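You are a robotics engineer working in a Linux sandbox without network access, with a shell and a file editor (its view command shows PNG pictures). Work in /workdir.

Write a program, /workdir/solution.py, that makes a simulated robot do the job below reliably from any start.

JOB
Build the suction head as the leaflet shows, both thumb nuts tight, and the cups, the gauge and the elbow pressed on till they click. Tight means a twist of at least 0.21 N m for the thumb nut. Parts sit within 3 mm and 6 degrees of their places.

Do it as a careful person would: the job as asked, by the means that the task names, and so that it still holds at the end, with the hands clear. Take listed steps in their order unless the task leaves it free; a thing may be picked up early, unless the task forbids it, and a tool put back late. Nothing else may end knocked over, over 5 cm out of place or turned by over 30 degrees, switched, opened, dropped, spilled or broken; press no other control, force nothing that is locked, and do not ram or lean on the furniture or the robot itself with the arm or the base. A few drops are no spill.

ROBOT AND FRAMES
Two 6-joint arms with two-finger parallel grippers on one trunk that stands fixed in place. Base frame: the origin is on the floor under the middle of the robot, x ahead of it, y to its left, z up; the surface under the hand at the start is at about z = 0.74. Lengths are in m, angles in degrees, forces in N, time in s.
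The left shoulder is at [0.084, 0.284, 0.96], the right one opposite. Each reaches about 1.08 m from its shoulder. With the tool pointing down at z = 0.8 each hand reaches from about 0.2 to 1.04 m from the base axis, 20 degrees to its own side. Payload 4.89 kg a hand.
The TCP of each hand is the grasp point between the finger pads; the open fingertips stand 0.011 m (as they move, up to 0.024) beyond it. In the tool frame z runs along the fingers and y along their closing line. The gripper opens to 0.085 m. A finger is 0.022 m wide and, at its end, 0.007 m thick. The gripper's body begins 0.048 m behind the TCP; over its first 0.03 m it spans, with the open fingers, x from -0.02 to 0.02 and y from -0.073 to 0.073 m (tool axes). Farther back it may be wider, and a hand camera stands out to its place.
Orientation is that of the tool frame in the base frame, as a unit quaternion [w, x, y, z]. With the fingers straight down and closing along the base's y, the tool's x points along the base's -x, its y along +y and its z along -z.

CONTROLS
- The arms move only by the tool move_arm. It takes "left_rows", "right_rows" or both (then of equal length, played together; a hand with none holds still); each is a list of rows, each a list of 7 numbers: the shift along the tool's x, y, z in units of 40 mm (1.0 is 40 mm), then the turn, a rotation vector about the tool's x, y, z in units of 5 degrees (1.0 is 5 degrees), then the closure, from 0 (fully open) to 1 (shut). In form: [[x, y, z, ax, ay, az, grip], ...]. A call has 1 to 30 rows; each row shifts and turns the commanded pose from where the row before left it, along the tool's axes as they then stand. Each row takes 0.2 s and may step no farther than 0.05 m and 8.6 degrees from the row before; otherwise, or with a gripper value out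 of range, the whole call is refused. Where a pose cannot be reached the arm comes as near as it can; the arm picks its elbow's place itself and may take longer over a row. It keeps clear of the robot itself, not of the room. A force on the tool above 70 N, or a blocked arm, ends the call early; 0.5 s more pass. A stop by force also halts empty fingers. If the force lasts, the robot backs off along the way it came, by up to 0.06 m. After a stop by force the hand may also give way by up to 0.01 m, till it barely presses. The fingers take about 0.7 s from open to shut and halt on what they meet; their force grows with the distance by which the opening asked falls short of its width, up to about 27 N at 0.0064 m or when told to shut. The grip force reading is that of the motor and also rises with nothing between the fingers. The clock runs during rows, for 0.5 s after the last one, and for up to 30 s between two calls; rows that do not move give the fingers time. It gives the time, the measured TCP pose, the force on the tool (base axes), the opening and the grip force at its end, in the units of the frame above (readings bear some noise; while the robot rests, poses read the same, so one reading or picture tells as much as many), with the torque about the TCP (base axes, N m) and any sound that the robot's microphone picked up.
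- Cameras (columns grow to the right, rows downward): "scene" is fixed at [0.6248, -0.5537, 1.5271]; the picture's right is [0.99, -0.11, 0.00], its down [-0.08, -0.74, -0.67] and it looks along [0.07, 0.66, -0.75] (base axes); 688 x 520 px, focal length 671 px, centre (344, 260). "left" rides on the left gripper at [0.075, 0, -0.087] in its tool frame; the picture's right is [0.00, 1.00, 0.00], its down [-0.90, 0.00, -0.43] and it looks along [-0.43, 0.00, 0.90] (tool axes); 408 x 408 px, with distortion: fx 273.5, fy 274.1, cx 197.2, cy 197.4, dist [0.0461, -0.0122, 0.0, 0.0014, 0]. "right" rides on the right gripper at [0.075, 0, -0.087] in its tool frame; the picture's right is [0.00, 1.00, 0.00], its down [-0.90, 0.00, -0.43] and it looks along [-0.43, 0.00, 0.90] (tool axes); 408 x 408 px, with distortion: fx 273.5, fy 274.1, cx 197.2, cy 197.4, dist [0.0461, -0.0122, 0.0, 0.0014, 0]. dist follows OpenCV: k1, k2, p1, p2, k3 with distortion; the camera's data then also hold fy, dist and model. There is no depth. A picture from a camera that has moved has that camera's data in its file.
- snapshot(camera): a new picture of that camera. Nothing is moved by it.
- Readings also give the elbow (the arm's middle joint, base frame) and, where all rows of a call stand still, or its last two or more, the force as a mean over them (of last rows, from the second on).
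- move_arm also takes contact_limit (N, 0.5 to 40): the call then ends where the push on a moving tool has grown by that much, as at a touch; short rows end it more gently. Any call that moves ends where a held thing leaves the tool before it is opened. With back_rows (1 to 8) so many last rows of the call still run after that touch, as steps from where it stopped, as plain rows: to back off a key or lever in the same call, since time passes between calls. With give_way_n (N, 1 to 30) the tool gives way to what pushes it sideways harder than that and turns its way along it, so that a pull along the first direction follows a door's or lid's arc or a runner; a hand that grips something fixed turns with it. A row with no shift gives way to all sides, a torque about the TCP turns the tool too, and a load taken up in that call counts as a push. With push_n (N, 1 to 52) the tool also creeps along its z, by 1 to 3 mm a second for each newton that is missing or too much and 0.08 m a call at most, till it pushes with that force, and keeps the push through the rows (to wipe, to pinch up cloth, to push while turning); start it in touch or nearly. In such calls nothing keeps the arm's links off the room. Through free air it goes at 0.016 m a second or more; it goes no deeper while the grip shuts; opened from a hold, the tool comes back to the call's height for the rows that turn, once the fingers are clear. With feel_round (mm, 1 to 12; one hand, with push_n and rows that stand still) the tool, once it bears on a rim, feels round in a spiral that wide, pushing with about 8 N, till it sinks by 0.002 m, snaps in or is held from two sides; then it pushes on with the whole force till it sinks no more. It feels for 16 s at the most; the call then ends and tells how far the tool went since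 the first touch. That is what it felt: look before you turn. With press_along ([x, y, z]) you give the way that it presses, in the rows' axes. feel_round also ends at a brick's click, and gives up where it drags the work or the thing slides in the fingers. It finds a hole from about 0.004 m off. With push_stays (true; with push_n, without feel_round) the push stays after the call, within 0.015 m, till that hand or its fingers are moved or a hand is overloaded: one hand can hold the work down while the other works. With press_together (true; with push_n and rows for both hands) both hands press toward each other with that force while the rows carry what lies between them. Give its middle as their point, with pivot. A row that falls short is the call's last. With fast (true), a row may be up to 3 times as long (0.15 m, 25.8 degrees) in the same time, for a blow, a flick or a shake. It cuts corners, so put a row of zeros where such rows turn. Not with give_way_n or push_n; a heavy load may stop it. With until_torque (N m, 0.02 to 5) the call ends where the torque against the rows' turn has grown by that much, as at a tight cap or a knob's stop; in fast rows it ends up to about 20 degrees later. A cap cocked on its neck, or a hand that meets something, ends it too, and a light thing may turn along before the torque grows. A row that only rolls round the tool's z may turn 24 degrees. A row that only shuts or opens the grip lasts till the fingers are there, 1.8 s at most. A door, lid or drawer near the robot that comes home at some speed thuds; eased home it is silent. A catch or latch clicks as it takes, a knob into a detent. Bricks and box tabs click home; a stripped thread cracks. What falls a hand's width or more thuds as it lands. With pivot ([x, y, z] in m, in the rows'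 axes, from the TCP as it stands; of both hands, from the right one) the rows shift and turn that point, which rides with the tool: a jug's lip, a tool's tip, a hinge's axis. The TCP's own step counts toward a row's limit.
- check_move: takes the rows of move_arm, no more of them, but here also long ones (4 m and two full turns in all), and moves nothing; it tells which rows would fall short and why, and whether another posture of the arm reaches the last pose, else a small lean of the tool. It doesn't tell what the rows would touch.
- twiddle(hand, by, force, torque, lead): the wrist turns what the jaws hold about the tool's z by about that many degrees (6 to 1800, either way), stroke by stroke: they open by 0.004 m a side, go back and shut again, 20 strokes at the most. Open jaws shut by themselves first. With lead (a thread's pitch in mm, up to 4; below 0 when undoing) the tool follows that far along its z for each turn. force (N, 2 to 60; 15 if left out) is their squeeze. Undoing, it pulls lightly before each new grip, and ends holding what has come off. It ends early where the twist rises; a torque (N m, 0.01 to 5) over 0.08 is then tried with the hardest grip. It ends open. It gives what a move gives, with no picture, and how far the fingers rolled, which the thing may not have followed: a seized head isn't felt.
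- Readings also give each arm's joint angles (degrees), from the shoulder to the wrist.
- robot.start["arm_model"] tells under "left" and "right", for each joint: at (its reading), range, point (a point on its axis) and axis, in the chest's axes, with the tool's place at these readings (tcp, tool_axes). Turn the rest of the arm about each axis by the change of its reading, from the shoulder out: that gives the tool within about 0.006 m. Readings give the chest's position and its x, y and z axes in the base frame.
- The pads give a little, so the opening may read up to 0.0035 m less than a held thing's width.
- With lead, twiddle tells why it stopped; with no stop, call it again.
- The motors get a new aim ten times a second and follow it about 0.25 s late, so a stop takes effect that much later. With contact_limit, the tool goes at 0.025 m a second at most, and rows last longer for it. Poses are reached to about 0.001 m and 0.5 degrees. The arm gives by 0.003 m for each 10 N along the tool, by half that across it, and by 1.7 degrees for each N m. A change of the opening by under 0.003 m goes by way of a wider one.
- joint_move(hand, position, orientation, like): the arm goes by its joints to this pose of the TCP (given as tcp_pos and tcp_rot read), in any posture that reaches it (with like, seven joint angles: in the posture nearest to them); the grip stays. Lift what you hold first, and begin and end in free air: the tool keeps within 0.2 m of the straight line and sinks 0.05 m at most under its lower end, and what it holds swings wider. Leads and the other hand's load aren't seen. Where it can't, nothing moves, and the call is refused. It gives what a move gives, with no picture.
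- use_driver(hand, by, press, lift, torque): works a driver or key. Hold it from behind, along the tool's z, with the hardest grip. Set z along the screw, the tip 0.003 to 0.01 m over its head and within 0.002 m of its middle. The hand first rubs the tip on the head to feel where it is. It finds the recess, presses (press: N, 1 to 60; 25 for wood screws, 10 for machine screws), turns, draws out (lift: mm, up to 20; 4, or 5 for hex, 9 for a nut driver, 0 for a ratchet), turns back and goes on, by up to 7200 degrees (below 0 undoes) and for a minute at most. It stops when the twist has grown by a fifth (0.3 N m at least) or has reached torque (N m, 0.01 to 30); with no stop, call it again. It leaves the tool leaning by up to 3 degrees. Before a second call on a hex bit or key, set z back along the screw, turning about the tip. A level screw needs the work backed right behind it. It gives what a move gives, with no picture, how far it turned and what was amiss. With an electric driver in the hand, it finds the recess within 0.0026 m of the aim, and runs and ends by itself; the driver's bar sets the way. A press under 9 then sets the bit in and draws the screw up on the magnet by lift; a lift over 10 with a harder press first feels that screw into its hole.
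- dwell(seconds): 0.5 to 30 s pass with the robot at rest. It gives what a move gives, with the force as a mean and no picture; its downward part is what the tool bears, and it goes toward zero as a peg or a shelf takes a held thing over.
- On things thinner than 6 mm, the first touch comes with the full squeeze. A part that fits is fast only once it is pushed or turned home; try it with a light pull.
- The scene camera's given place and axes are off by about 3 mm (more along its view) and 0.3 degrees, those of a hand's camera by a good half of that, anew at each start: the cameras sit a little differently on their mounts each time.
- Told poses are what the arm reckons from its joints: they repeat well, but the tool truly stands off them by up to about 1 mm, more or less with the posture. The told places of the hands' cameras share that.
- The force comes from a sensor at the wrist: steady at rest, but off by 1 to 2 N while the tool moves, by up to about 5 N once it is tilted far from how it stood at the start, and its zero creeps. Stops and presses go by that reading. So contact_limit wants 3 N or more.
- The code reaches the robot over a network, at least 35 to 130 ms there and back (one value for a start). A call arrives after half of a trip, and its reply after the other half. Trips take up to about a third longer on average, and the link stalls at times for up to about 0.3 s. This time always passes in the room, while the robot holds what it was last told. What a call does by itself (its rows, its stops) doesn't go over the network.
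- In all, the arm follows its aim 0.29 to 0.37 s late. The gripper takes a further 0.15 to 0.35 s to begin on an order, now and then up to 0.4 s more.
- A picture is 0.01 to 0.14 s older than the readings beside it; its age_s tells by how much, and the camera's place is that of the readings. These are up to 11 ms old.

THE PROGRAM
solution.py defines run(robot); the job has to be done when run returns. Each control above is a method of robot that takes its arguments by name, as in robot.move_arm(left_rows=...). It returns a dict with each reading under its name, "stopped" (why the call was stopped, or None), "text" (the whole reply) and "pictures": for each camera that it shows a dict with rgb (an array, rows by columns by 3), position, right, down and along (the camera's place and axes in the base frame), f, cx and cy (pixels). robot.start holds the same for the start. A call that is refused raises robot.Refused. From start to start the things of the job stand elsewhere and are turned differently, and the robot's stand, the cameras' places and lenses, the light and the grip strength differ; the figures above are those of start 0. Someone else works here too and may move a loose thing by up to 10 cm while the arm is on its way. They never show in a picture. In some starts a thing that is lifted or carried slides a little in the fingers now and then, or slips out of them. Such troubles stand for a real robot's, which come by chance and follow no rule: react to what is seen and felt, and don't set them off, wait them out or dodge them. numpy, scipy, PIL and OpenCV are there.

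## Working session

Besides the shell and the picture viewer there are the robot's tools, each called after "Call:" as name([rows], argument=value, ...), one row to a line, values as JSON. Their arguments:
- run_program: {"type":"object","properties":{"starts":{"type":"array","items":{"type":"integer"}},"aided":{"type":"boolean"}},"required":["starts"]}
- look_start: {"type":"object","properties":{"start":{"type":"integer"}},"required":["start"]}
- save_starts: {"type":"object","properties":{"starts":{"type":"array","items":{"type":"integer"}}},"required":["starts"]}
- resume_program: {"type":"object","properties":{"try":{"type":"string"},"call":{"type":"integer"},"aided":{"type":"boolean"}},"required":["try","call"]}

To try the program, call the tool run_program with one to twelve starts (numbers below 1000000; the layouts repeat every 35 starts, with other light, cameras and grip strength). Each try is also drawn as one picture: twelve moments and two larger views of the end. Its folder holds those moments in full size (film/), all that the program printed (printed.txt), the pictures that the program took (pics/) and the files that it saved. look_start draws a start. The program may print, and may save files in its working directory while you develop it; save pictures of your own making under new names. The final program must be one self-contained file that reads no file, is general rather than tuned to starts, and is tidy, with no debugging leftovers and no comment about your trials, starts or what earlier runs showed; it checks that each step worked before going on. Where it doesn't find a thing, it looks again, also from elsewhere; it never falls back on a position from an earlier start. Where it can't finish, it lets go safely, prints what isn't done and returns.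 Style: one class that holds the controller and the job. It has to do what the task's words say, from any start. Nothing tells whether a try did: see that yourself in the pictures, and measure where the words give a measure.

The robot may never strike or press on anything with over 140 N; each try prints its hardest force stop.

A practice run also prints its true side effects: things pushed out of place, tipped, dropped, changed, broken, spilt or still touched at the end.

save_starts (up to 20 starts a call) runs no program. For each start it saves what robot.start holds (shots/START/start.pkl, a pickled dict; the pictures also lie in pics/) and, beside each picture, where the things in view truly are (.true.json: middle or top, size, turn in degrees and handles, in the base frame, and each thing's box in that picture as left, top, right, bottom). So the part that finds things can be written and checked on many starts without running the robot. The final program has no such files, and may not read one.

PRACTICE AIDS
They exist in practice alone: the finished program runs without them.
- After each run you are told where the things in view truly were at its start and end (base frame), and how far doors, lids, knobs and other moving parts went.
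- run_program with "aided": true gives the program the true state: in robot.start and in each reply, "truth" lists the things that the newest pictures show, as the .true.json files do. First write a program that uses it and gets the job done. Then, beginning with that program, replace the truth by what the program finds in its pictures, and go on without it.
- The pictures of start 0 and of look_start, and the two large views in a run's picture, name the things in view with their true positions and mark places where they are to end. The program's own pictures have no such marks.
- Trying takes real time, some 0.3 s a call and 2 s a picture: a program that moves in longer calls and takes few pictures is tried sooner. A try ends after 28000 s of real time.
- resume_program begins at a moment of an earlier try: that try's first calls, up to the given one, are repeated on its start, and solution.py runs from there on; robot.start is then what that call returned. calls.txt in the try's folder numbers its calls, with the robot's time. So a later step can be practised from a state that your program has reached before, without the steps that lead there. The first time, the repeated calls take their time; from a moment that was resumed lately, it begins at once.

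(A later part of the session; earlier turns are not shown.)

Call:
run_program(starts=[94,95,96,97,98,99,100,101,102,103,104,105])

```text
start 94: the program ran to its end; ended at 900 s after 546 calls; force stops 0; side effects: none; picture: runs/032_start94/film.png
truly, at the start (base frame, m): vacuum manifold middle [0.678, 0.067, 0.774], turned -86.0 degrees; brass stem middle [0.646, 0.374, 0.783], turned -79.0 degrees; nylon sleeve middle [0.855, -0.114, 0.752], turned -105.0 degrees; brass stem middle [0.657, 0.315, 0.783], turned -79.0 degrees; nylon sleeve middle [0.569, 0.061, 0.752], turned -178.0 degrees; brass stem middle [0.705, 0.385, 0.783], turned -79.0 degrees; nylon sleeve middle [0.596, 0.024, 0.752], turned 11.0 degrees; brass stem middle [0.716, 0.326, 0.783], turned -79.0 degrees; nylon sleeve middle [0.821, -0.104, 0.752], turned 178.0 degrees; clamp bar middle [0.806, 0.12, 0.757], turned -82.0 degrees; suction cup middle [0.806, -0.205, 0.752], turned 15.0 degrees; suction cup middle [0.523, -0.309, 0.752], turned 159.0 degrees; suction cup middle [0.588, -0.306, 0.752], turned 158.0 degrees; suction cup middle [0.523, -0.084, 0.752], turned 125.0 degrees; thumb nut middle [0.853, -0.161, 0.747], turned -51.0 degrees; thumb nut middle [0.782, -0.054, 0.747], turned -165.0 degrees
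truly, at the end (base frame, m): vacuum manifold middle [0.677, 0.067, 0.774], turned -86.0 degrees; brass stem middle [0.701, 0.046, 0.784], turned -106.0 degrees; nylon sleeve middle [0.703, 0.003, 0.778], turned -103.0 degrees; brass stem middle [0.695, 0.134, 0.784], turned -92.0 degrees; nylon sleeve middle [0.696, 0.134, 0.778], turned -162.0 degrees; brass stem middle [0.703, 0.002, 0.784], turned -108.0 degrees; nylon sleeve middle [0.698, 0.09, 0.778], turned 11.0 degrees; brass stem middle [0.698, 0.09, 0.784], turned -108.0 degrees; nylon sleeve middle [0.701, 0.046, 0.778], turned -148.0 degrees; clamp bar middle [0.7, 0.068, 0.793], turned -86.0 degrees; suction cup middle [0.698, 0.09, 0.824], turned 99.0 degrees; suction cup middle [0.703, 0.002, 0.824], turned -168.0 degrees; suction cup middle [0.701, 0.046, 0.824], turned -138.0 degrees; suction cup middle [0.695, 0.134, 0.824], turned 127.0 degrees; thumb nut middle [0.707, -0.047, 0.803], turned -67.0 degrees; thumb nut middle [0.692, 0.184, 0.803], turned -166.0 degrees
The suction head is built: both nuts are tight; cups, gauge and elbow have clicked.

start 95: the program ran to its end; ended at 945 s after 561 calls; force stops 0; side effects: none; picture: runs/032_start95/film.png
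truly, at the start (base frame, m): vacuum manifold middle [0.733, 0.056, 0.774], turned -95.0 degrees; brass stem middle [0.589, 0.331, 0.783], turned -99.0 degrees; nylon sleeve middle [0.686, -0.167, 0.76], turned -137.0 degrees; brass stem middle [0.58, 0.272, 0.783], turned -99.0 degrees; nylon sleeve middle [0.61, 0.136, 0.752], turned 16.0 degrees; brass stem middle [0.648, 0.321, 0.783], turned -99.0 degrees; nylon sleeve middle [0.702, -0.407, 0.752], turned 79.0 degrees; brass stem middle [0.639, 0.262, 0.783], turned -99.0 degrees; nylon sleeve middle [0.539, -0.081, 0.752], turned 138.0 degrees; clamp bar middle [0.825, 0.076, 0.757], turned -92.0 degrees; suction cup middle [0.601, -0.081, 0.752], turned 36.0 degrees; suction cup middle [0.629, -0.4, 0.752], turned 1.0 degrees; suction cup middle [0.814, -0.191, 0.76], turned 41.0 degrees; suction cup middle [0.569, 0.001, 0.752], turned 163.0 degrees; thumb nut middle [0.901, -0.237, 0.747], turned -46.0 degrees; thumb nut middle [0.666, -0.227, 0.755], turned 39.0 degrees
truly, at the end (base frame, m): vacuum manifold middle [0.732, 0.057, 0.774], turned -95.0 degrees; brass stem middle [0.748, -0.011, 0.784], turned -134.0 degrees; nylon sleeve middle [0.756, 0.078, 0.778], turned -112.0 degrees; brass stem middle [0.756, 0.077, 0.784], turned -148.0 degrees; nylon sleeve middle [0.759, 0.121, 0.778], turned 23.0 degrees; brass stem middle [0.752, 0.033, 0.784], turned -121.0 degrees; nylon sleeve middle [0.748, -0.011, 0.778], turned 148.0 degrees; brass stem middle [0.759, 0.121, 0.784], turned -118.0 degrees; nylon sleeve middle [0.752, 0.033, 0.778], turned 137.0 degrees; clamp bar middle [0.753, 0.055, 0.793], turned -95.0 degrees; suction cup middle [0.756, 0.077, 0.824], turned 31.0 degrees; suction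 cup middle [0.748, -0.011, 0.824], turned 26.0 degrees; suction cup middle [0.752, 0.033, 0.824], turned 52.0 degrees; suction cup middle [0.759, 0.121, 0.824], turned 159.0 degrees; thumb nut middle [0.744, -0.06, 0.803], turned -54.0 degrees; vacuum gauge middle [0.713, 0.103, 0.768], turned -50.0 degrees
Trying again: no sleeve is where it was last seen.
The suction head is built: both nuts are tight; cups, gauge and elbow have clicked.

start 96: the program ran to its end; ended at 1036 s after 649 calls; force stops 0; side effects: none; picture: runs/032_start96/film.png
truly, at the start (base frame, m): vacuum manifold middle [0.654, -0.057, 0.774], turned 89.0 degrees; brass stem middle [0.745, 0.221, 0.783], turned -95.0 degrees; nylon sleeve middle [0.79, -0.393, 0.76], turned 13.0 degrees; brass stem middle [0.739, 0.161, 0.783], turned -95.0 degrees; nylon sleeve middle [0.725, -0.505, 0.752], turned -54.0 degrees; brass stem middle [0.804, 0.215, 0.783], turned -95.0 degrees; nylon sleeve middle [0.9, -0.213, 0.752], turned -155.0 degrees; brass stem middle [0.799, 0.155, 0.783], turned -95.0 degrees; nylon sleeve middle [0.897, -0.132, 0.752], turned 118.0 degrees; clamp bar middle [0.798, -0.033, 0.757], turned -98.0 degrees; suction cup middle [0.82, -0.21, 0.752], turned -165.0 degrees; suction cup middle [0.572, -0.262, 0.752], turned -67.0 degrees; suction cup middle [0.553, -0.437, 0.752], turned -44.0 degrees; suction cup middle [0.607, -0.477, 0.752], turned 111.0 degrees; thumb nut middle [0.568, -0.112, 0.747], turned 129.0 degrees; thumb nut middle [0.876, -0.07, 0.747], turned 83.0 degrees
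truly, at the end (base frame, m): vacuum manifold middle [0.654, -0.057, 0.774], turned 88.0 degrees; brass stem middle [0.634, 0.01, 0.784], turned -111.0 degrees; brass stem middle [0.631, -0.079, 0.784], turned -95.0 degrees; clamp bar middle [0.632, -0.057, 0.793], turned -92.0 degrees; suction cup middle [0.631, -0.079, 0.824], turned -122.0 degrees; suction cup middle [0.629, -0.123, 0.824], turned -54.0 degrees; suction cup middle [0.633, -0.035, 0.824], turned -1.0 degrees; suction cup middle [0.634, 0.01, 0.824], turned 154.0 degrees; thumb nut middle [0.628, -0.173, 0.803], turned 107.0 degrees; thumb nut middle [0.635, 0.059, 0.803], turned 73.0 degrees; vacuum gauge middle [0.674, -0.102, 0.768], turned 55.0 degrees; air elbow middle [0.684, -0.014, 0.766], turned 88.0 degrees
Trying again: the cup has been moved.
Trying again: no cup is where it was last seen.
The suction head is built: both nuts are tight; cups, gauge and elbow have clicked.

start 97: the program ran to its end; ended at 976 s after 562 calls; force stops 0; side effects: none; picture: runs/032_start97/film.png
truly, at the start (base frame, m): vacuum manifold middle [0.666, 0.12, 0.774], turned -118.0 degrees; brass stem middle [0.628, 0.372, 0.783], turned -85.0 degrees; nylon sleeve middle [0.77, -0.302, 0.752], turned -42.0 degrees; brass stem middle [0.633, 0.312, 0.783], turned -85.0 degrees; nylon sleeve middle [0.712, -0.341, 0.752], turned -173.0 degrees; brass stem middle [0.688, 0.377, 0.783], turned -85.0 degrees; nylon sleeve middle [0.841, -0.175, 0.752], turned -128.0 degrees; brass stem middle [0.693, 0.318, 0.783], turned -85.0 degrees; nylon sleeve middle [0.789, 0.214, 0.752], turned -86.0 degrees; clamp bar middle [0.882, 0.101, 0.757], turned -90.0 degrees; suction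 cup middle [0.549, -0.13, 0.752], turned 133.0 degrees; suction cup middle [0.825, 0.027, 0.752], turned -159.0 degrees; suction cup middle [0.919, -0.231, 0.752], turned 51.0 degrees; suction cup middle [0.866, -0.11, 0.752], turned -19.0 degrees; thumb nut middle [0.6, -0.062, 0.747], turned 145.0 degrees; thumb nut middle [0.638, -0.225, 0.755], turned 13.0 degrees
truly, at the end (base frame, m): vacuum manifold middle [0.667, 0.119, 0.774], turned -117.0 degrees; brass stem middle [0.676, 0.089, 0.784], turned -114.0 degrees; nylon sleeve middle [0.657, 0.05, 0.778], turned -30.0 degrees; brass stem middle [0.696, 0.129, 0.784], turned -94.0 degrees; nylon sleeve middle [0.676, 0.089, 0.778], turned -142.0 degrees; brass stem middle [0.656, 0.05, 0.784], turned -107.0 degrees; nylon sleeve middle [0.697, 0.128, 0.778], turned -115.0 degrees; brass stem middle [0.717, 0.168, 0.784], turned -91.0 degrees; nylon sleeve middle [0.716, 0.167, 0.778], turned -56.0 degrees; clamp bar middle [0.686, 0.109, 0.793], turned -117.0 degrees; suction cup middle [0.676, 0.089, 0.824], turned 147.0 degrees; suction cup middle [0.717, 0.168, 0.824], turned -156.0 degrees; suction cup middle [0.656, 0.05, 0.824], turned 84.0 degrees; suction cup middle [0.696, 0.129, 0.824], turned -2.0 degrees; thumb nut middle [0.633, 0.006, 0.803], turned 12.0 degrees; vacuum gauge middle [0.667, 0.168, 0.768], turned -172.0 degrees
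Trying again: no sleeve is where it was last seen.
The suction head is built: both nuts are tight; cups, gauge and elbow have clicked.

start 98: the program ran to its end; ended at 1076 s after 582 calls; force stops 0; side effects: none; picture: runs/032_start98/film.png
truly, at the start (base frame, m): vacuum manifold middle [0.788, -0.074, 0.774], turned 106.0 degrees; brass stem middle [0.732, 0.175, 0.783], turned -85.0 degrees; nylon sleeve middle [0.891, -0.393, 0.752], turned 103.0 degrees; brass stem middle [0.738, 0.115, 0.783], turned -85.0 degrees; nylon sleeve middle [0.756, -0.337, 0.76], turned -2.0 degrees; brass stem middle [0.792, 0.18, 0.783], turned -85.0 degrees; nylon sleeve middle [0.937, -0.411, 0.752], turned 120.0 degrees; brass stem middle [0.797, 0.121, 0.783], turned -85.0 degrees; nylon sleeve middle [0.814, -0.508, 0.752], turned -53.0 degrees; clamp bar middle [0.921, -0.065, 0.757], turned -82.0 degrees; suction cup middle [0.896, -0.337, 0.752], turned 150.0 degrees; suction cup middle [0.875, -0.436, 0.752], turned -109.0 degrees; suction cup middle [0.888, -0.492, 0.752], turned -174.0 degrees; suction cup middle [0.979, -0.282, 0.752], turned 13.0 degrees; thumb nut middle [0.69, -0.464, 0.747], turned -22.0 degrees; thumb nut middle [0.737, -0.39, 0.755], turned -104.0 degrees
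truly, at the end (base frame, m): vacuum manifold middle [0.787, -0.075, 0.774], turned 106.0 degrees; brass stem middle [0.76, -0.06, 0.784], turned -96.0 degrees; brass stem middle [0.785, -0.144, 0.784], turned -97.0 degrees; brass stem middle [0.748, -0.018, 0.784], turned -100.0 degrees; brass stem middle [0.773, -0.102, 0.784], turned -99.0 degrees; clamp bar middle [0.766, -0.082, 0.793], turned -74.0 degrees; suction cup middle [0.785, -0.144, 0.824], turned 165.0 degrees; suction cup middle [0.76, -0.06, 0.824], turned -78.0 degrees; suction cup middle [0.748, -0.018, 0.824], turned -142.0 degrees; suction cup middle [0.773, -0.102, 0.824], turned 13.0 degrees; thumb nut middle [0.734, 0.03, 0.803], turned 0.0 degrees; thumb nut middle [0.799, -0.193, 0.803], turned -115.0 degrees; vacuum gauge middle [0.821, -0.111, 0.768], turned -125.0 degrees; air elbow middle [0.803, -0.025, 0.766], turned 106.0 degrees
Trying again: the sleeve slipped out of the fingers.
Trying again: the sleeve is not on its seat.
The suction head is built: both nuts are tight; cups, gauge and elbow have clicked.

start 99: the program ran to its end; ended at 886 s after 544 calls; force stops 0; side effects: none; picture: runs/032_start99/film.png
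truly, at the start (base frame, m): vacuum manifold middle [0.737, 0.029, 0.774], turned -99.0 degrees; brass stem middle [0.65, 0.314, 0.783], turned -82.0 degrees; nylon sleeve middle [0.835, -0.447, 0.752], turned -146.0 degrees; brass stem middle [0.659, 0.255, 0.783], turned -82.0 degrees; nylon sleeve middle [0.637, 0.142, 0.752], turned -28.0 degrees; brass stem middle [0.71, 0.323, 0.783], turned -82.0 degrees; nylon sleeve middle [0.793, -0.263, 0.76], turned 33.0 degrees; brass stem middle [0.718, 0.263, 0.783], turned -82.0 degrees; nylon sleeve middle [0.634, -0.349, 0.76], turned -29.0 degrees; clamp bar middle [0.848, -0.005, 0.757], turned -86.0 degrees; suction cup middle [0.715, -0.169, 0.752], turned -62.0 degrees; suction cup middle [0.569, 0.031, 0.752], turned 2.0 degrees; suction cup middle [0.663, -0.161, 0.752], turned 111.0 degrees; suction cup middle [0.908, -0.2, 0.752], turned 0.0 degrees; thumb nut middle [0.564, -0.26, 0.747], turned 55.0 degrees; thumb nut middle [0.899, -0.317, 0.747], turned -159.0 degrees
truly, at the end (base frame, m): vacuum manifold middle [0.736, 0.029, 0.774], turned -99.0 degrees; brass stem middle [0.748, -0.04, 0.784], turned -106.0 degrees; nylon sleeve middle [0.747, -0.04, 0.778], turned -104.0 degrees; brass stem middle [0.761, 0.047, 0.784], turned -93.0 degrees; nylon sleeve middle [0.768, 0.091, 0.778], turned -5.0 degrees; brass stem middle [0.754, 0.004, 0.784], turned -107.0 degrees; nylon sleeve middle [0.761, 0.048, 0.778], turned 51.0 degrees; brass stem middle [0.768, 0.091, 0.784], turned -91.0 degrees; nylon sleeve middle [0.754, 0.004, 0.778], turned 8.0 degrees; clamp bar middle [0.758, 0.025, 0.793], turned -99.0 degrees; suction cup middle [0.761, 0.047, 0.824], turned -27.0 degrees; suction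 cup middle [0.768, 0.091, 0.824], turned 7.0 degrees; suction cup middle [0.754, 0.004, 0.824], turned 87.0 degrees; suction cup middle [0.748, -0.04, 0.824], turned 51.0 degrees; thumb nut middle [0.776, 0.14, 0.803], turned 68.0 degrees; thumb nut middle [0.74, -0.089, 0.803], turned -164.0 degrees
The suction head is built: both nuts are tight; cups, gauge and elbow have clicked.

start 100: the program ran to its end; ended at 884 s after 518 calls; force stops 0; side effects: none; picture: runs/032_start100/film.png
truly, at the start (base frame, m): vacuum manifold middle [0.726, 0.014, 0.774], turned -80.0 degrees; brass stem middle [0.626, 0.268, 0.783], turned -84.0 degrees; nylon sleeve middle [0.726, -0.434, 0.752], turned -20.0 degrees; brass stem middle [0.632, 0.208, 0.783], turned -84.0 degrees; nylon sleeve middle [0.632, -0.439, 0.752], turned -155.0 degrees; brass stem middle [0.685, 0.274, 0.783], turned -84.0 degrees; nylon sleeve middle [0.892, -0.075, 0.752], turned -150.0 degrees; brass stem middle [0.692, 0.214, 0.783], turned -84.0 degrees; nylon sleeve middle [0.874, -0.216, 0.752], turned -139.0 degrees; clamp bar middle [0.835, 0.0, 0.757], turned -90.0 degrees; suction cup middle [0.577, -0.036, 0.752], turned -10.0 degrees; suction cup middle [0.548, -0.123, 0.752], turned 5.0 degrees; suction cup middle [0.604, -0.138, 0.752], turned -140.0 degrees; suction cup middle [0.703, -0.165, 0.752], turned 53.0 degrees; thumb nut middle [0.784, -0.432, 0.747], turned -54.0 degrees; thumb nut middle [0.854, -0.342, 0.747], turned 11.0 degrees
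truly, at the end (base frame, m): vacuum manifold middle [0.725, 0.013, 0.774], turned -80.0 degrees; clamp bar middle [0.748, 0.017, 0.793], turned -80.0 degrees; suction cup middle [0.736, 0.082, 0.824], turned 0.0 degrees; suction cup middle [0.743, 0.039, 0.824], turned 63.0 degrees; air elbow middle [0.705, -0.035, 0.766], turned -80.0 degrees
The suction head is built: both nuts are tight; cups, gauge and elbow have clicked.

start 101: the program ran to its end; ended at 914 s after 510 calls; force stops 0; side effects: none; picture: runs/032_start101/film.png
truly, at the start (base frame, m): vacuum manifold middle [0.71, 0.052, 0.774], turned -89.0 degrees; brass stem middle [0.735, 0.399, 0.783], turned -119.0 degrees; nylon sleeve middle [0.717, -0.169, 0.76], turned 91.0 degrees; brass stem middle [0.706, 0.346, 0.783], turned -119.0 degrees; nylon sleeve middle [0.652, -0.222, 0.76], turned -175.0 degrees; brass stem middle [0.787, 0.369, 0.783], turned -119.0 degrees; nylon sleeve middle [0.785, 0.142, 0.752], turned -116.0 degrees; brass stem middle [0.758, 0.317, 0.783], turned -119.0 degrees; nylon sleeve middle [0.795, -0.116, 0.752], turned 77.0 degrees; clamp bar middle [0.863, 0.096, 0.757], turned -92.0 degrees; suction cup middle [0.572, -0.05, 0.752], turned 143.0 degrees; suction cup middle [0.572, 0.047, 0.752], turned -74.0 degrees; suction cup middle [0.578, -0.341, 0.752], turned -7.0 degrees; suction cup middle [0.541, -0.149, 0.752], turned -154.0 degrees; thumb nut middle [0.86, -0.173, 0.747], turned 140.0 degrees; thumb nut middle [0.845, -0.095, 0.747], turned -154.0 degrees
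truly, at the end (base frame, m): vacuum manifold middle [0.709, 0.052, 0.774], turned -89.0 degrees; brass stem middle [0.732, -0.013, 0.784], turned -149.0 degrees; nylon sleeve middle [0.732, 0.031, 0.778], turned 107.0 degrees; brass stem middle [0.73, 0.074, 0.784], turned -148.0 degrees; nylon sleeve middle [0.732, -0.014, 0.778], turned -158.0 degrees; brass stem middle [0.731, 0.031, 0.784], turned -148.0 degrees; nylon sleeve middle [0.73, 0.119, 0.778], turned -87.0 degrees; brass stem middle [0.73, 0.119, 0.784], turned -134.0 degrees; nylon sleeve middle [0.73, 0.074, 0.778], turned 113.0 degrees; clamp bar middle [0.731, 0.053, 0.793], turned -89.0 degrees; suction cup middle [0.73, 0.074, 0.824], turned 131.0 degrees; suction cup middle [0.73, 0.119, 0.824], turned -73.0 degrees; suction cup middle [0.732, -0.013, 0.824], turned 24.0 degrees; suction cup middle [0.731, 0.031, 0.824], turned -109.0 degrees; thumb nut middle [0.733, -0.063, 0.803], turned 137.0 degrees; thumb nut middle [0.729, 0.169, 0.803], turned -158.0 degrees
The suction head is built: both nuts are tight; cups, gauge and elbow have clicked.

start 102: the program ran to its end; ended at 931 s after 555 calls; force stops 0; side effects: none; picture: runs/032_start102/film.png
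truly, at the start (base frame, m): vacuum manifold middle [0.721, 0.105, 0.774], turned -87.0 degrees; brass stem middle [0.722, 0.442, 0.783], turned -127.0 degrees; nylon sleeve middle [0.866, -0.104, 0.752], turned 55.0 degrees; brass stem middle [0.686, 0.394, 0.783], turned -127.0 degrees; nylon sleeve middle [0.612, 0.202, 0.752], turned -102.0 degrees; brass stem middle [0.77, 0.407, 0.783], turned -127.0 degrees; nylon sleeve middle [0.544, -0.086, 0.752], turned 166.0 degrees; brass stem middle [0.734, 0.358, 0.783], turned -127.0 degrees; nylon sleeve middle [0.613, -0.089, 0.76], turned -45.0 degrees; clamp bar middle [0.818, 0.116, 0.757], turned -89.0 degrees; suction cup middle [0.608, 0.143, 0.752], turned 58.0 degrees; suction cup middle [0.57, 0.018, 0.752], turned -110.0 degrees; suction cup middle [0.912, -0.162, 0.752], turned 26.0 degrees; suction cup middle [0.536, -0.187, 0.752], turned 67.0 degrees; thumb nut middle [0.634, 0.03, 0.747], turned 14.0 degrees; thumb nut middle [0.749, -0.304, 0.747], turned -7.0 degrees
truly, at the end (base frame, m): vacuum manifold middle [0.72, 0.105, 0.774], turned -87.0 degrees; brass stem middle [0.745, 0.04, 0.784], turned -152.0 degrees; nylon sleeve middle [0.743, 0.084, 0.778], turned 72.0 degrees; brass stem middle [0.74, 0.128, 0.784], turned -152.0 degrees; nylon sleeve middle [0.738, 0.172, 0.778], turned -147.0 degrees; brass stem middle [0.742, 0.084, 0.784], turned -139.0 degrees; nylon sleeve middle [0.744, 0.04, 0.778], turned 169.0 degrees; brass stem middle [0.739, 0.172, 0.784], turned -138.0 degrees; nylon sleeve middle [0.741, 0.128, 0.778], turned -29.0 degrees; clamp bar middle [0.742, 0.106, 0.793], turned -87.0 degrees; suction cup middle [0.739, 0.172, 0.824], turned 61.0 degrees; suction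 cup middle [0.74, 0.128, 0.824], turned -153.0 degrees; suction cup middle [0.742, 0.084, 0.824], turned 43.0 degrees; suction cup middle [0.745, 0.04, 0.824], turned 86.0 degrees; thumb nut middle [0.736, 0.222, 0.803], turned 8.0 degrees; thumb nut middle [0.747, -0.01, 0.803], turned -13.0 degrees
The suction head is built: both nuts are tight; cups, gauge and elbow have clicked.

start 103: the program ran to its end; ended at 893 s after 533 calls; force stops 0; side effects: none; picture: runs/032_start103/film.png
truly, at the start (base frame, m): vacuum manifold middle [0.7, -0.022, 0.774], turned -117.0 degrees; brass stem middle [0.597, 0.226, 0.783], turned -58.0 degrees; nylon sleeve middle [0.744, -0.405, 0.76], turned -79.0 degrees; brass stem middle [0.628, 0.175, 0.783], turned -58.0 degrees; nylon sleeve middle [0.875, -0.329, 0.752], turned -27.0 degrees; brass stem middle [0.648, 0.257, 0.783], turned -58.0 degrees; nylon sleeve middle [0.855, -0.202, 0.752], turned 142.0 degrees; brass stem middle [0.679, 0.206, 0.783], turned -58.0 degrees; nylon sleeve middle [0.741, -0.371, 0.76], turned 140.0 degrees; clamp bar middle [0.841, -0.007, 0.757], turned -89.0 degrees; suction cup middle [0.787, -0.196, 0.752], turned -111.0 degrees; suction cup middle [0.907, -0.178, 0.752], turned 85.0 degrees; suction cup middle [0.884, -0.273, 0.752], turned 65.0 degrees; suction cup middle [0.572, -0.321, 0.752], turned -100.0 degrees; thumb nut middle [0.683, -0.194, 0.747], turned -150.0 degrees; thumb nut middle [0.628, -0.389, 0.755], turned -36.0 degrees
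truly, at the end (base frame, m): vacuum manifold middle [0.699, -0.022, 0.774], turned -116.0 degrees; brass stem middle [0.709, -0.052, 0.784], turned -87.0 degrees; nylon sleeve middle [0.69, -0.091, 0.778], turned -50.0 degrees; brass stem middle [0.748, 0.027, 0.784], turned -69.0 degrees; nylon sleeve middle [0.729, -0.012, 0.778], turned -7.0 degrees; brass stem middle [0.69, -0.091, 0.784], turned -85.0 degrees; nylon sleeve middle [0.749, 0.027, 0.778], turned 158.0 degrees; brass stem middle [0.728, -0.013, 0.784], turned -69.0 degrees; nylon sleeve middle [0.71, -0.052, 0.778], turned -154.0 degrees; clamp bar middle [0.719, -0.033, 0.793], turned -116.0 degrees; suction cup middle [0.748, 0.027, 0.824], turned -93.0 degrees; suction cup middle [0.728, -0.013, 0.824], turned 134.0 degrees; suction cup middle [0.709, -0.052, 0.824], turned 83.0 degrees; suction cup middle [0.69, -0.091, 0.824], turned -67.0 degrees; thumb nut middle [0.77, 0.072, 0.803], turned -167.0 degrees; thumb nut middle [0.667, -0.136, 0.803], turned -41.0 degrees
The suction head is built: both nuts are tight; cups, gauge and elbow have clicked.

start 104: the program ran to its end; ended at 1206 s after 643 calls; force stops 0; side effects: none; picture: runs/032_start104/film.png
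truly, at the start (base frame, m): vacuum manifold middle [0.721, -0.054, 0.774], turned -104.0 degrees; brass stem middle [0.644, 0.243, 0.783], turned -53.0 degrees; nylon sleeve middle [0.774, -0.339, 0.76], turned -163.0 degrees; brass stem middle [0.68, 0.195, 0.783], turned -53.0 degrees; nylon sleeve middle [0.62, -0.015, 0.752], turned 110.0 degrees; brass stem middle [0.693, 0.279, 0.783], turned -53.0 degrees; nylon sleeve middle [0.599, -0.078, 0.752], turned 122.0 degrees; brass stem middle [0.728, 0.231, 0.783], turned -53.0 degrees; nylon sleeve middle [0.836, -0.372, 0.752], turned -48.0 degrees; clamp bar middle [0.835, -0.05, 0.757], turned -90.0 degrees; suction cup middle [0.849, -0.251, 0.752], turned 156.0 degrees; suction cup middle [0.831, -0.308, 0.752], turned 66.0 degrees; suction cup middle [0.651, -0.227, 0.752], turned 152.0 degrees; suction cup middle [0.541, -0.198, 0.752], turned 90.0 degrees; thumb nut middle [0.565, -0.322, 0.751], turned 162.0 degrees; thumb nut middle [0.54, -0.134, 0.747], turned 171.0 degrees
truly, at the end (base frame, m): vacuum manifold middle [0.722, -0.054, 0.774], turned -104.0 degrees; brass stem middle [0.738, -0.081, 0.784], turned -68.0 degrees; nylon sleeve middle [0.738, -0.08, 0.778], turned -146.0 degrees; brass stem middle [0.759, 0.005, 0.784], turned -66.0 degrees; nylon sleeve middle [0.759, 0.006, 0.778], turned 137.0 degrees; brass stem middle [0.727, -0.123, 0.784], turned -104.0 degrees; nylon sleeve middle [0.749, -0.037, 0.778], turned 123.0 degrees; brass stem middle [0.749, -0.037, 0.784], turned -89.0 degrees; nylon sleeve middle [0.727, -0.123, 0.778], turned -33.0 degrees; clamp bar middle [0.743, -0.059, 0.793], turned -104.0 degrees; suction cup middle [0.749, -0.037, 0.824], turned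 127.0 degrees; suction cup middle [0.727, -0.123, 0.824], turned 112.0 degrees; suction cup middle [0.759, 0.005, 0.824], turned 168.0 degrees; suction cup middle [0.738, -0.081, 0.824], turned 76.0 degrees; thumb nut middle [0.715, -0.172, 0.803], turned 149.0 degrees; thumb nut middle [0.771, 0.054, 0.803], turned 152.0 degrees
Trying again: the stem slipped out of the fingers.
Trying again: the stem is not on its seat.
Trying again: the stem slipped out of the fingers.
The suction head is built: both nuts are tight; cups, gauge and elbow have clicked.

start 105: the program ran to its end; ended at 1303 s after 741 calls; force stops 0; side effects: none; picture: runs/032_start105/film.png
truly, at the start (base frame, m): vacuum manifold middle [0.792, 0.132, 0.774], turned -86.0 degrees; brass stem middle [0.712, 0.378, 0.783], turned -92.0 degrees; nylon sleeve middle [0.704, 0.178, 0.752], turned 164.0 degrees; brass stem middle [0.71, 0.318, 0.783], turned -92.0 degrees; nylon sleeve middle [0.704, -0.017, 0.752], turned -142.0 degrees; brass stem middle [0.772, 0.376, 0.783], turned -92.0 degrees; nylon sleeve middle [0.641, -0.019, 0.752], turned 151.0 degrees; brass stem middle [0.77, 0.316, 0.783], turned -92.0 degrees; nylon sleeve middle [0.641, -0.185, 0.748], turned -91.0 degrees; clamp bar middle [0.92, 0.135, 0.757], turned -102.0 degrees; suction cup middle [0.653, 0.043, 0.752], turned -137.0 degrees; suction cup middle [0.944, -0.038, 0.752], turned 107.0 degrees; suction cup middle [0.803, -0.208, 0.76], turned 47.0 degrees; suction cup middle [0.884, -0.044, 0.752], turned -39.0 degrees; thumb nut middle [0.96, -0.184, 0.747], turned -1.0 degrees; thumb nut middle [0.864, -0.168, 0.752], turned -114.0 degrees
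truly, at the end (base frame, m): vacuum manifold middle [0.791, 0.132, 0.774], turned -86.0 degrees; brass stem middle [0.818, 0.067, 0.784], turned -118.0 degrees; nylon sleeve middle [0.809, 0.199, 0.778], turned 170.0 degrees; brass stem middle [0.812, 0.155, 0.784], turned -105.0 degrees; nylon sleeve middle [0.812, 0.155, 0.778], turned -123.0 degrees; brass stem middle [0.815, 0.111, 0.784], turned -119.0 degrees; nylon sleeve middle [0.815, 0.111, 0.778], turned 169.0 degrees; brass stem middle [0.809, 0.199, 0.784], turned -103.0 degrees; nylon sleeve middle [0.818, 0.067, 0.778], turned -175.0 degrees; clamp bar middle [0.813, 0.134, 0.793], turned -86.0 degrees; suction cup middle [0.809, 0.199, 0.824], turned -118.0 degrees; suction cup middle [0.815, 0.111, 0.824], turned 101.0 degrees; suction cup middle [0.818, 0.067, 0.824], turned 95.0 degrees; suction cup middle [0.812, 0.155, 0.824], turned -66.0 degrees; thumb nut middle [0.821, 0.017, 0.803], turned -13.0 degrees; thumb nut middle [0.806, 0.249, 0.803], turned -118.0 degrees
Trying again: the bar slipped out of the fingers.
Trying again: the bar is not on its seat.
Trying again: the bar slipped out of the fingers.
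Trying again: the bar is not on its seat.
Trying again: the elbow can not be put down as it is held.
While backing off: the elbow slipped out of the fingers.
Trying again: not enough values to unpack (expected 4, got 0).
Trying again: no elbow is where it was last seen.
The suction head is built: both nuts are tight; cups, gauge and elbow have clicked.
```

```bash
cd /workdir && diff solution.py dev/final_v1.py && echo same; wc -l src/*.py; grep -n "def fit_pose" -A45 src/20_vision.py; grep -n "def find_large" -A45 src/30_finding.py; grep -n "def nearest_views" -A20 src/*.py; grep -n "fit_pose(" src/*.py
```

```text
same
  228 src/10_geometry.py
  191 src/20_vision.py
  319 src/30_finding.py
  111 src/40_arms.py
  171 src/50_grasps.py
  753 src/60_job.py
 1773 total
145:def fit_pose(model, pose, views, ways=ANY_WAY, reaches=(6, 5, 4, 3, 2.5, 2, 1.5, 1.5)):
146-    """Moves the pose in the given ways till the shape's edges lie on those of the pictures."""
147-    size = length(np.ptp(model.corners, axis=0)) / 2
148-    damping = ways.T @ np.diag([1, 1, 1] + [size ** 2] * 3) @ ways * 5e5
149-    for reach in reaches:
150-        middle = carry(pose, model.middle)
151-        points, gain, miss, weight = map(np.concatenate, zip(
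152-            *(edge_terms(view, model, pose, reach) for view in views)))
153-        slopes = np.c_[gain, np.cross(points - middle, gain)] @ ways
154-        step = ways @ np.linalg.solve(slopes.T * weight @ slopes + damping, slopes.T @ (weight * miss))
155-        rotation = cv2.Rodrigues(step[3:])[0]
156-        pose = middle + step[:3] + rotation @ (pose[0] - middle), rotation @ pose[1]
157-    return pose
158-
159-
160-def support(model, pose, views):
161-    """The share of the shape's edges that the pictures show at this pose."""
162-    weights = np.concatenate([[]] + [edge_terms(view, model, pose, 3)[3] for view in views])
163-    return weights.sum() / (len(weights) + 5)
164-
165-
166-def fit_mount(model, pose, views):
167-    """Shift and turn of a hand camera (tool frame) with which all views of a thing on the table agree."""
168-    apparent = [fit_pose(model, slide_search(model, pose, [view], 12 * MM)[1], [view], LEVEL) for view in views]
169-    rough = np.linalg.lstsq(np.concatenate([np.c_[-view.tool[1], X, Y] for view in views]),
170-                            np.concatenate([seen[0] - pose[0] for seen in apparent]), rcond=0.05)[0]
171-    mount, pose = np.r_[rough[:3], 0, 0, 0], shifted(pose, np.r_[rough[3:], 0])
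172-    prior = np.diag([0, 0, 1e14, 0] + [1 / 0.002 ** 2] * 3 + [1 / 0.004 ** 2] * 3) * 5
173-    for reach in (6, 5, 4, 3, 2.5, 2, 1.5, 1.5):
174-        normal, right = prior + 1e-3 * np.eye(10), -prior @ np.r_[np.zeros(4), mount]
175-        for view in (remounted(view, mount) for view in views):
176-            points, gain, miss, weight = edge_terms(view, model, pose, reach)
177-            slopes = np.c_[gain, np.cross(points - pose[0], gain)[:, 2], -gain @ view.tool[1],
178-                           -np.cross(points - view.eye, gain) @ view.tool[1]]
179-            normal = normal + slopes.T * weight @ slopes
180-            right = right + slopes.T @ (weight * miss)
181-        step = np.linalg.solve(normal, right)
182-        pose = pose[0] + step[:3], turn(Z, np.degrees(step[3])) @ pose[1]
183-        mount += step[4:]
184-    return mount, pose
185-
186-
187-def remounted(view, mount):
188-    axes = view.tool[1]
189-    return Record(**{**vars(view), "eye": view.eye + axes @ mount[:3],
190-                     "axes": cv2.Rodrigues(axes @ mount[3:])[0] @ view.axes})
100:def find_large(kind, views):
101-    """The pose of the manifold, the rack, the plate or the leaflet, or None."""
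102-    guess, model = outline_guess(kind, views), SHAPES[kind]
103-    if guess is None:
104-        return None
105-    views, found = nearest_views(views, guess[0], 6), []
106-    for flip in (0,) if kind == "leaflet" else (0, 180):
107-        tries = [slide_search(model, (guess[0], turn(Z, flip + yaw) @ guess[1]), views, 8 * MM)
108-                 for yaw in np.arange(-4.5, 5, 1.5)]
109-        pose = fit_pose(model, max(tries, key=first)[1], views, SLIDING)
110-        merit = support(model, pose, views)
111-        if kind == "rack":
112-            collars = carry(pose, [(x * MM, y * MM, 23 * MM) for x, y in RACK_HOLES])
113-            merit += np.mean([lookup(view.colours["stem"], project(view, collars)) for view in views])
114-        found.append((merit, pose))
115-    return max(found, key=first)[1]
116-
117-
118-def settle_bar(pose, views):
119-    """The bar's pose near this one: level, unless the pictures clearly say otherwise."""
120-    model = SHAPES["bar"]
121-    free = fit_pose(model, fit_pose(model, pose, views), views)
122-    level = fit_pose(model, (free[0], turn(Z, heading(free[1][:, 0]))), views, LEVEL)
123-    return level if support(model, level, views) > 0.88 * support(model, free, views) else free
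124-
125-
126-def find_bar(views, table):
127-    """The pose of the bar, from the space that looks blue from all sides, or None."""
128-    layers = [grid((0.78, 0, TABLE + z * MM), 0.4, 0.7, 6 * MM) for z in range(3, 100, 7)]
129-    blue = np.concatenate([cells[mostly(views, [view.colours["bar"] for view in views], cells, 2)[0]]
130-                           for cells in layers])
131-    blue = blue[from_edge(table, blue) > -0.04]
132-    if len(blue) < 40:
133-        return None
134-    lines = [(a, unit(b - a)) for a, b in CHANCE.choice(blue, (200, 2))]
135-    blue = max((blue[(length(np.cross(blue - a, way)) < 16 * MM) & (length(blue - a) < 0.2)]
136-                for a, way in lines if way.any()), key=len)
137-    along = np.linalg.svd(blue - blue.mean(0), full_matrices=False)[2][0]
138-    along *= np.sign(along[1]) or 1
139-    middle = blue.mean(0) + along * np.percentile((blue - blue.mean(0)) @ along, (1, 99)).mean()
140-    axes = turn_onto(along * [1, 1, 0], along) @ turn(Z, heading(along))
141-    views = nearest_views(views, middle, 6)
142-    tries = [slide_search(SHAPES["bar"], (middle + z * MM * Z, axes @ turn(X, roll)), views, 8 * MM)
143-             for z in range(-11, 6, 4) for roll in range(-90, 90, 30)]
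144-    pose = settle_bar(max(tries, key=first)[1], views) if views else None
145-    return pose if pose and presence("bar", pose, views) > 0.25 else None
src/30_finding.py:95:def nearest_views(views, point, count):
src/30_finding.py-96-    showing = [view for view in views if in_sight(view, point + 10 * MM * np.r_[EYE, -EYE[:2]]).sum() > 1]
src/30_finding.py-97-    return sorted(showing, key=lambda view: length(view.eye - point))[:count]
src/30_finding.py-98-
src/30_finding.py-99-
src/30_finding.py-100-def find_large(kind, views):
src/30_finding.py-101-    """The pose of the manifold, the rack, the plate or the leaflet, or None."""
src/30_finding.py-102-    guess, model = outline_guess(kind, views), SHAPES[kind]
src/30_finding.py-103-    if guess is None:
src/30_finding.py-104-        return None
src/30_finding.py-105-    views, found = nearest_views(views, guess[0], 6), []
src/30_finding.py-106-    for flip in (0,) if kind == "leaflet" else (0, 180):
src/30_finding.py-107-        tries = [slide_search(model, (guess[0], turn(Z, flip + yaw) @ guess[1]), views, 8 * MM)
src/30_finding.py-108-                 for yaw in np.arange(-4.5, 5, 1.5)]
src/30_finding.py-109-        pose = fit_pose(model, max(tries, key=first)[1], views, SLIDING)
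src/30_finding.py-110-        merit = support(model, pose, views)
src/30_finding.py-111-        if kind == "rack":
src/30_finding.py-112-            collars = carry(pose, [(x * MM, y * MM, 23 * MM) for x, y in RACK_HOLES])
src/30_finding.py-113-            merit += np.mean([lookup(view.colours["stem"], project(view, collars)) for view in views])
src/30_finding.py-114-        found.append((merit, pose))
src/30_finding.py-115-    return max(found, key=first)[1]
src/20_vision.py:145:def fit_pose(model, pose, views, ways=ANY_WAY, reaches=(6, 5, 4, 3, 2.5, 2, 1.5, 1.5)):
src/20_vision.py:168:    apparent = [fit_pose(model, slide_search(model, pose, [view], 12 * MM)[1], [view], LEVEL) for view in views]
src/30_finding.py:109:        pose = fit_pose(model, max(tries, key=first)[1], views, SLIDING)
src/30_finding.py:121:    free = fit_pose(model, fit_pose(model, pose, views), views)
src/30_finding.py:122:    level = fit_pose(model, (free[0], turn(Z, heading(free[1][:, 0]))), views, LEVEL)
src/30_finding.py:206:    thing = thing_at(known.kind, fit_pose(known.model, known.pose, views, LEVEL))
src/30_finding.py:251:        pose = fit_pose(SHAPES[kind], pose, views, SLIDING, (4, 3, 2, 1.5))
src/30_finding.py:254:        pose = fit_pose(thing.model, thing.pose, views, ANY_WAY, (6, 6, 5, 5, 4, 4, 3, 3, 2, 2, 1.5))
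src/30_finding.py:257:            pose = fit_pose(thing.model, shifted(pose, -raised * Z), views, freedoms([X, Y], EYE))
src/60_job.py:196:                kept = fit_pose(known.model, known.pose, near, SLIDING)
src/60_job.py:254:        pose = fit_pose(board.model, board.pose, views, SLIDING)
src/60_job.py:258:            moved = fit_pose(board.model, max(tries, key=first)[1], views, SLIDING)
src/60_job.py:310:            fits = [fit_pose(held.model, guess, [view], free) for guess in guesses]
src/60_job.py:459:        pose = fit_pose(thing.model, grasp.pose, views, freedoms([X, Y]))
src/60_job.py:646:            fits = [fit_pose(thing.model, shifted(goal, z * MM * Z), clear, ways)
```

```bash
cd /workdir && ls runs | tail -15; cat runs/032_start105/printed.txt; ls runs/032_start105
```

```text
031_start91
031_start92
031_start93
032_start100
032_start101
032_start102
032_start103
032_start104
032_start105
032_start94
032_start95
032_start96
032_start97
032_start98
032_start99
Trying again: the bar slipped out of the fingers.
Trying again: the bar is not on its seat.
Trying again: the bar slipped out of the fingers.
Trying again: the bar is not on its seat.
Trying again: the elbow can not be put down as it is held.
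While backing off: the elbow slipped out of the fingers.
Trying again: not enough values to unpack (expected 4, got 0).
Trying again: no elbow is where it was last seen.
The suction head is built: both nuts are tight; cups, gauge and elbow have clicked.
calls.txt
film
film.png
pics
printed.txt
solution.py
```

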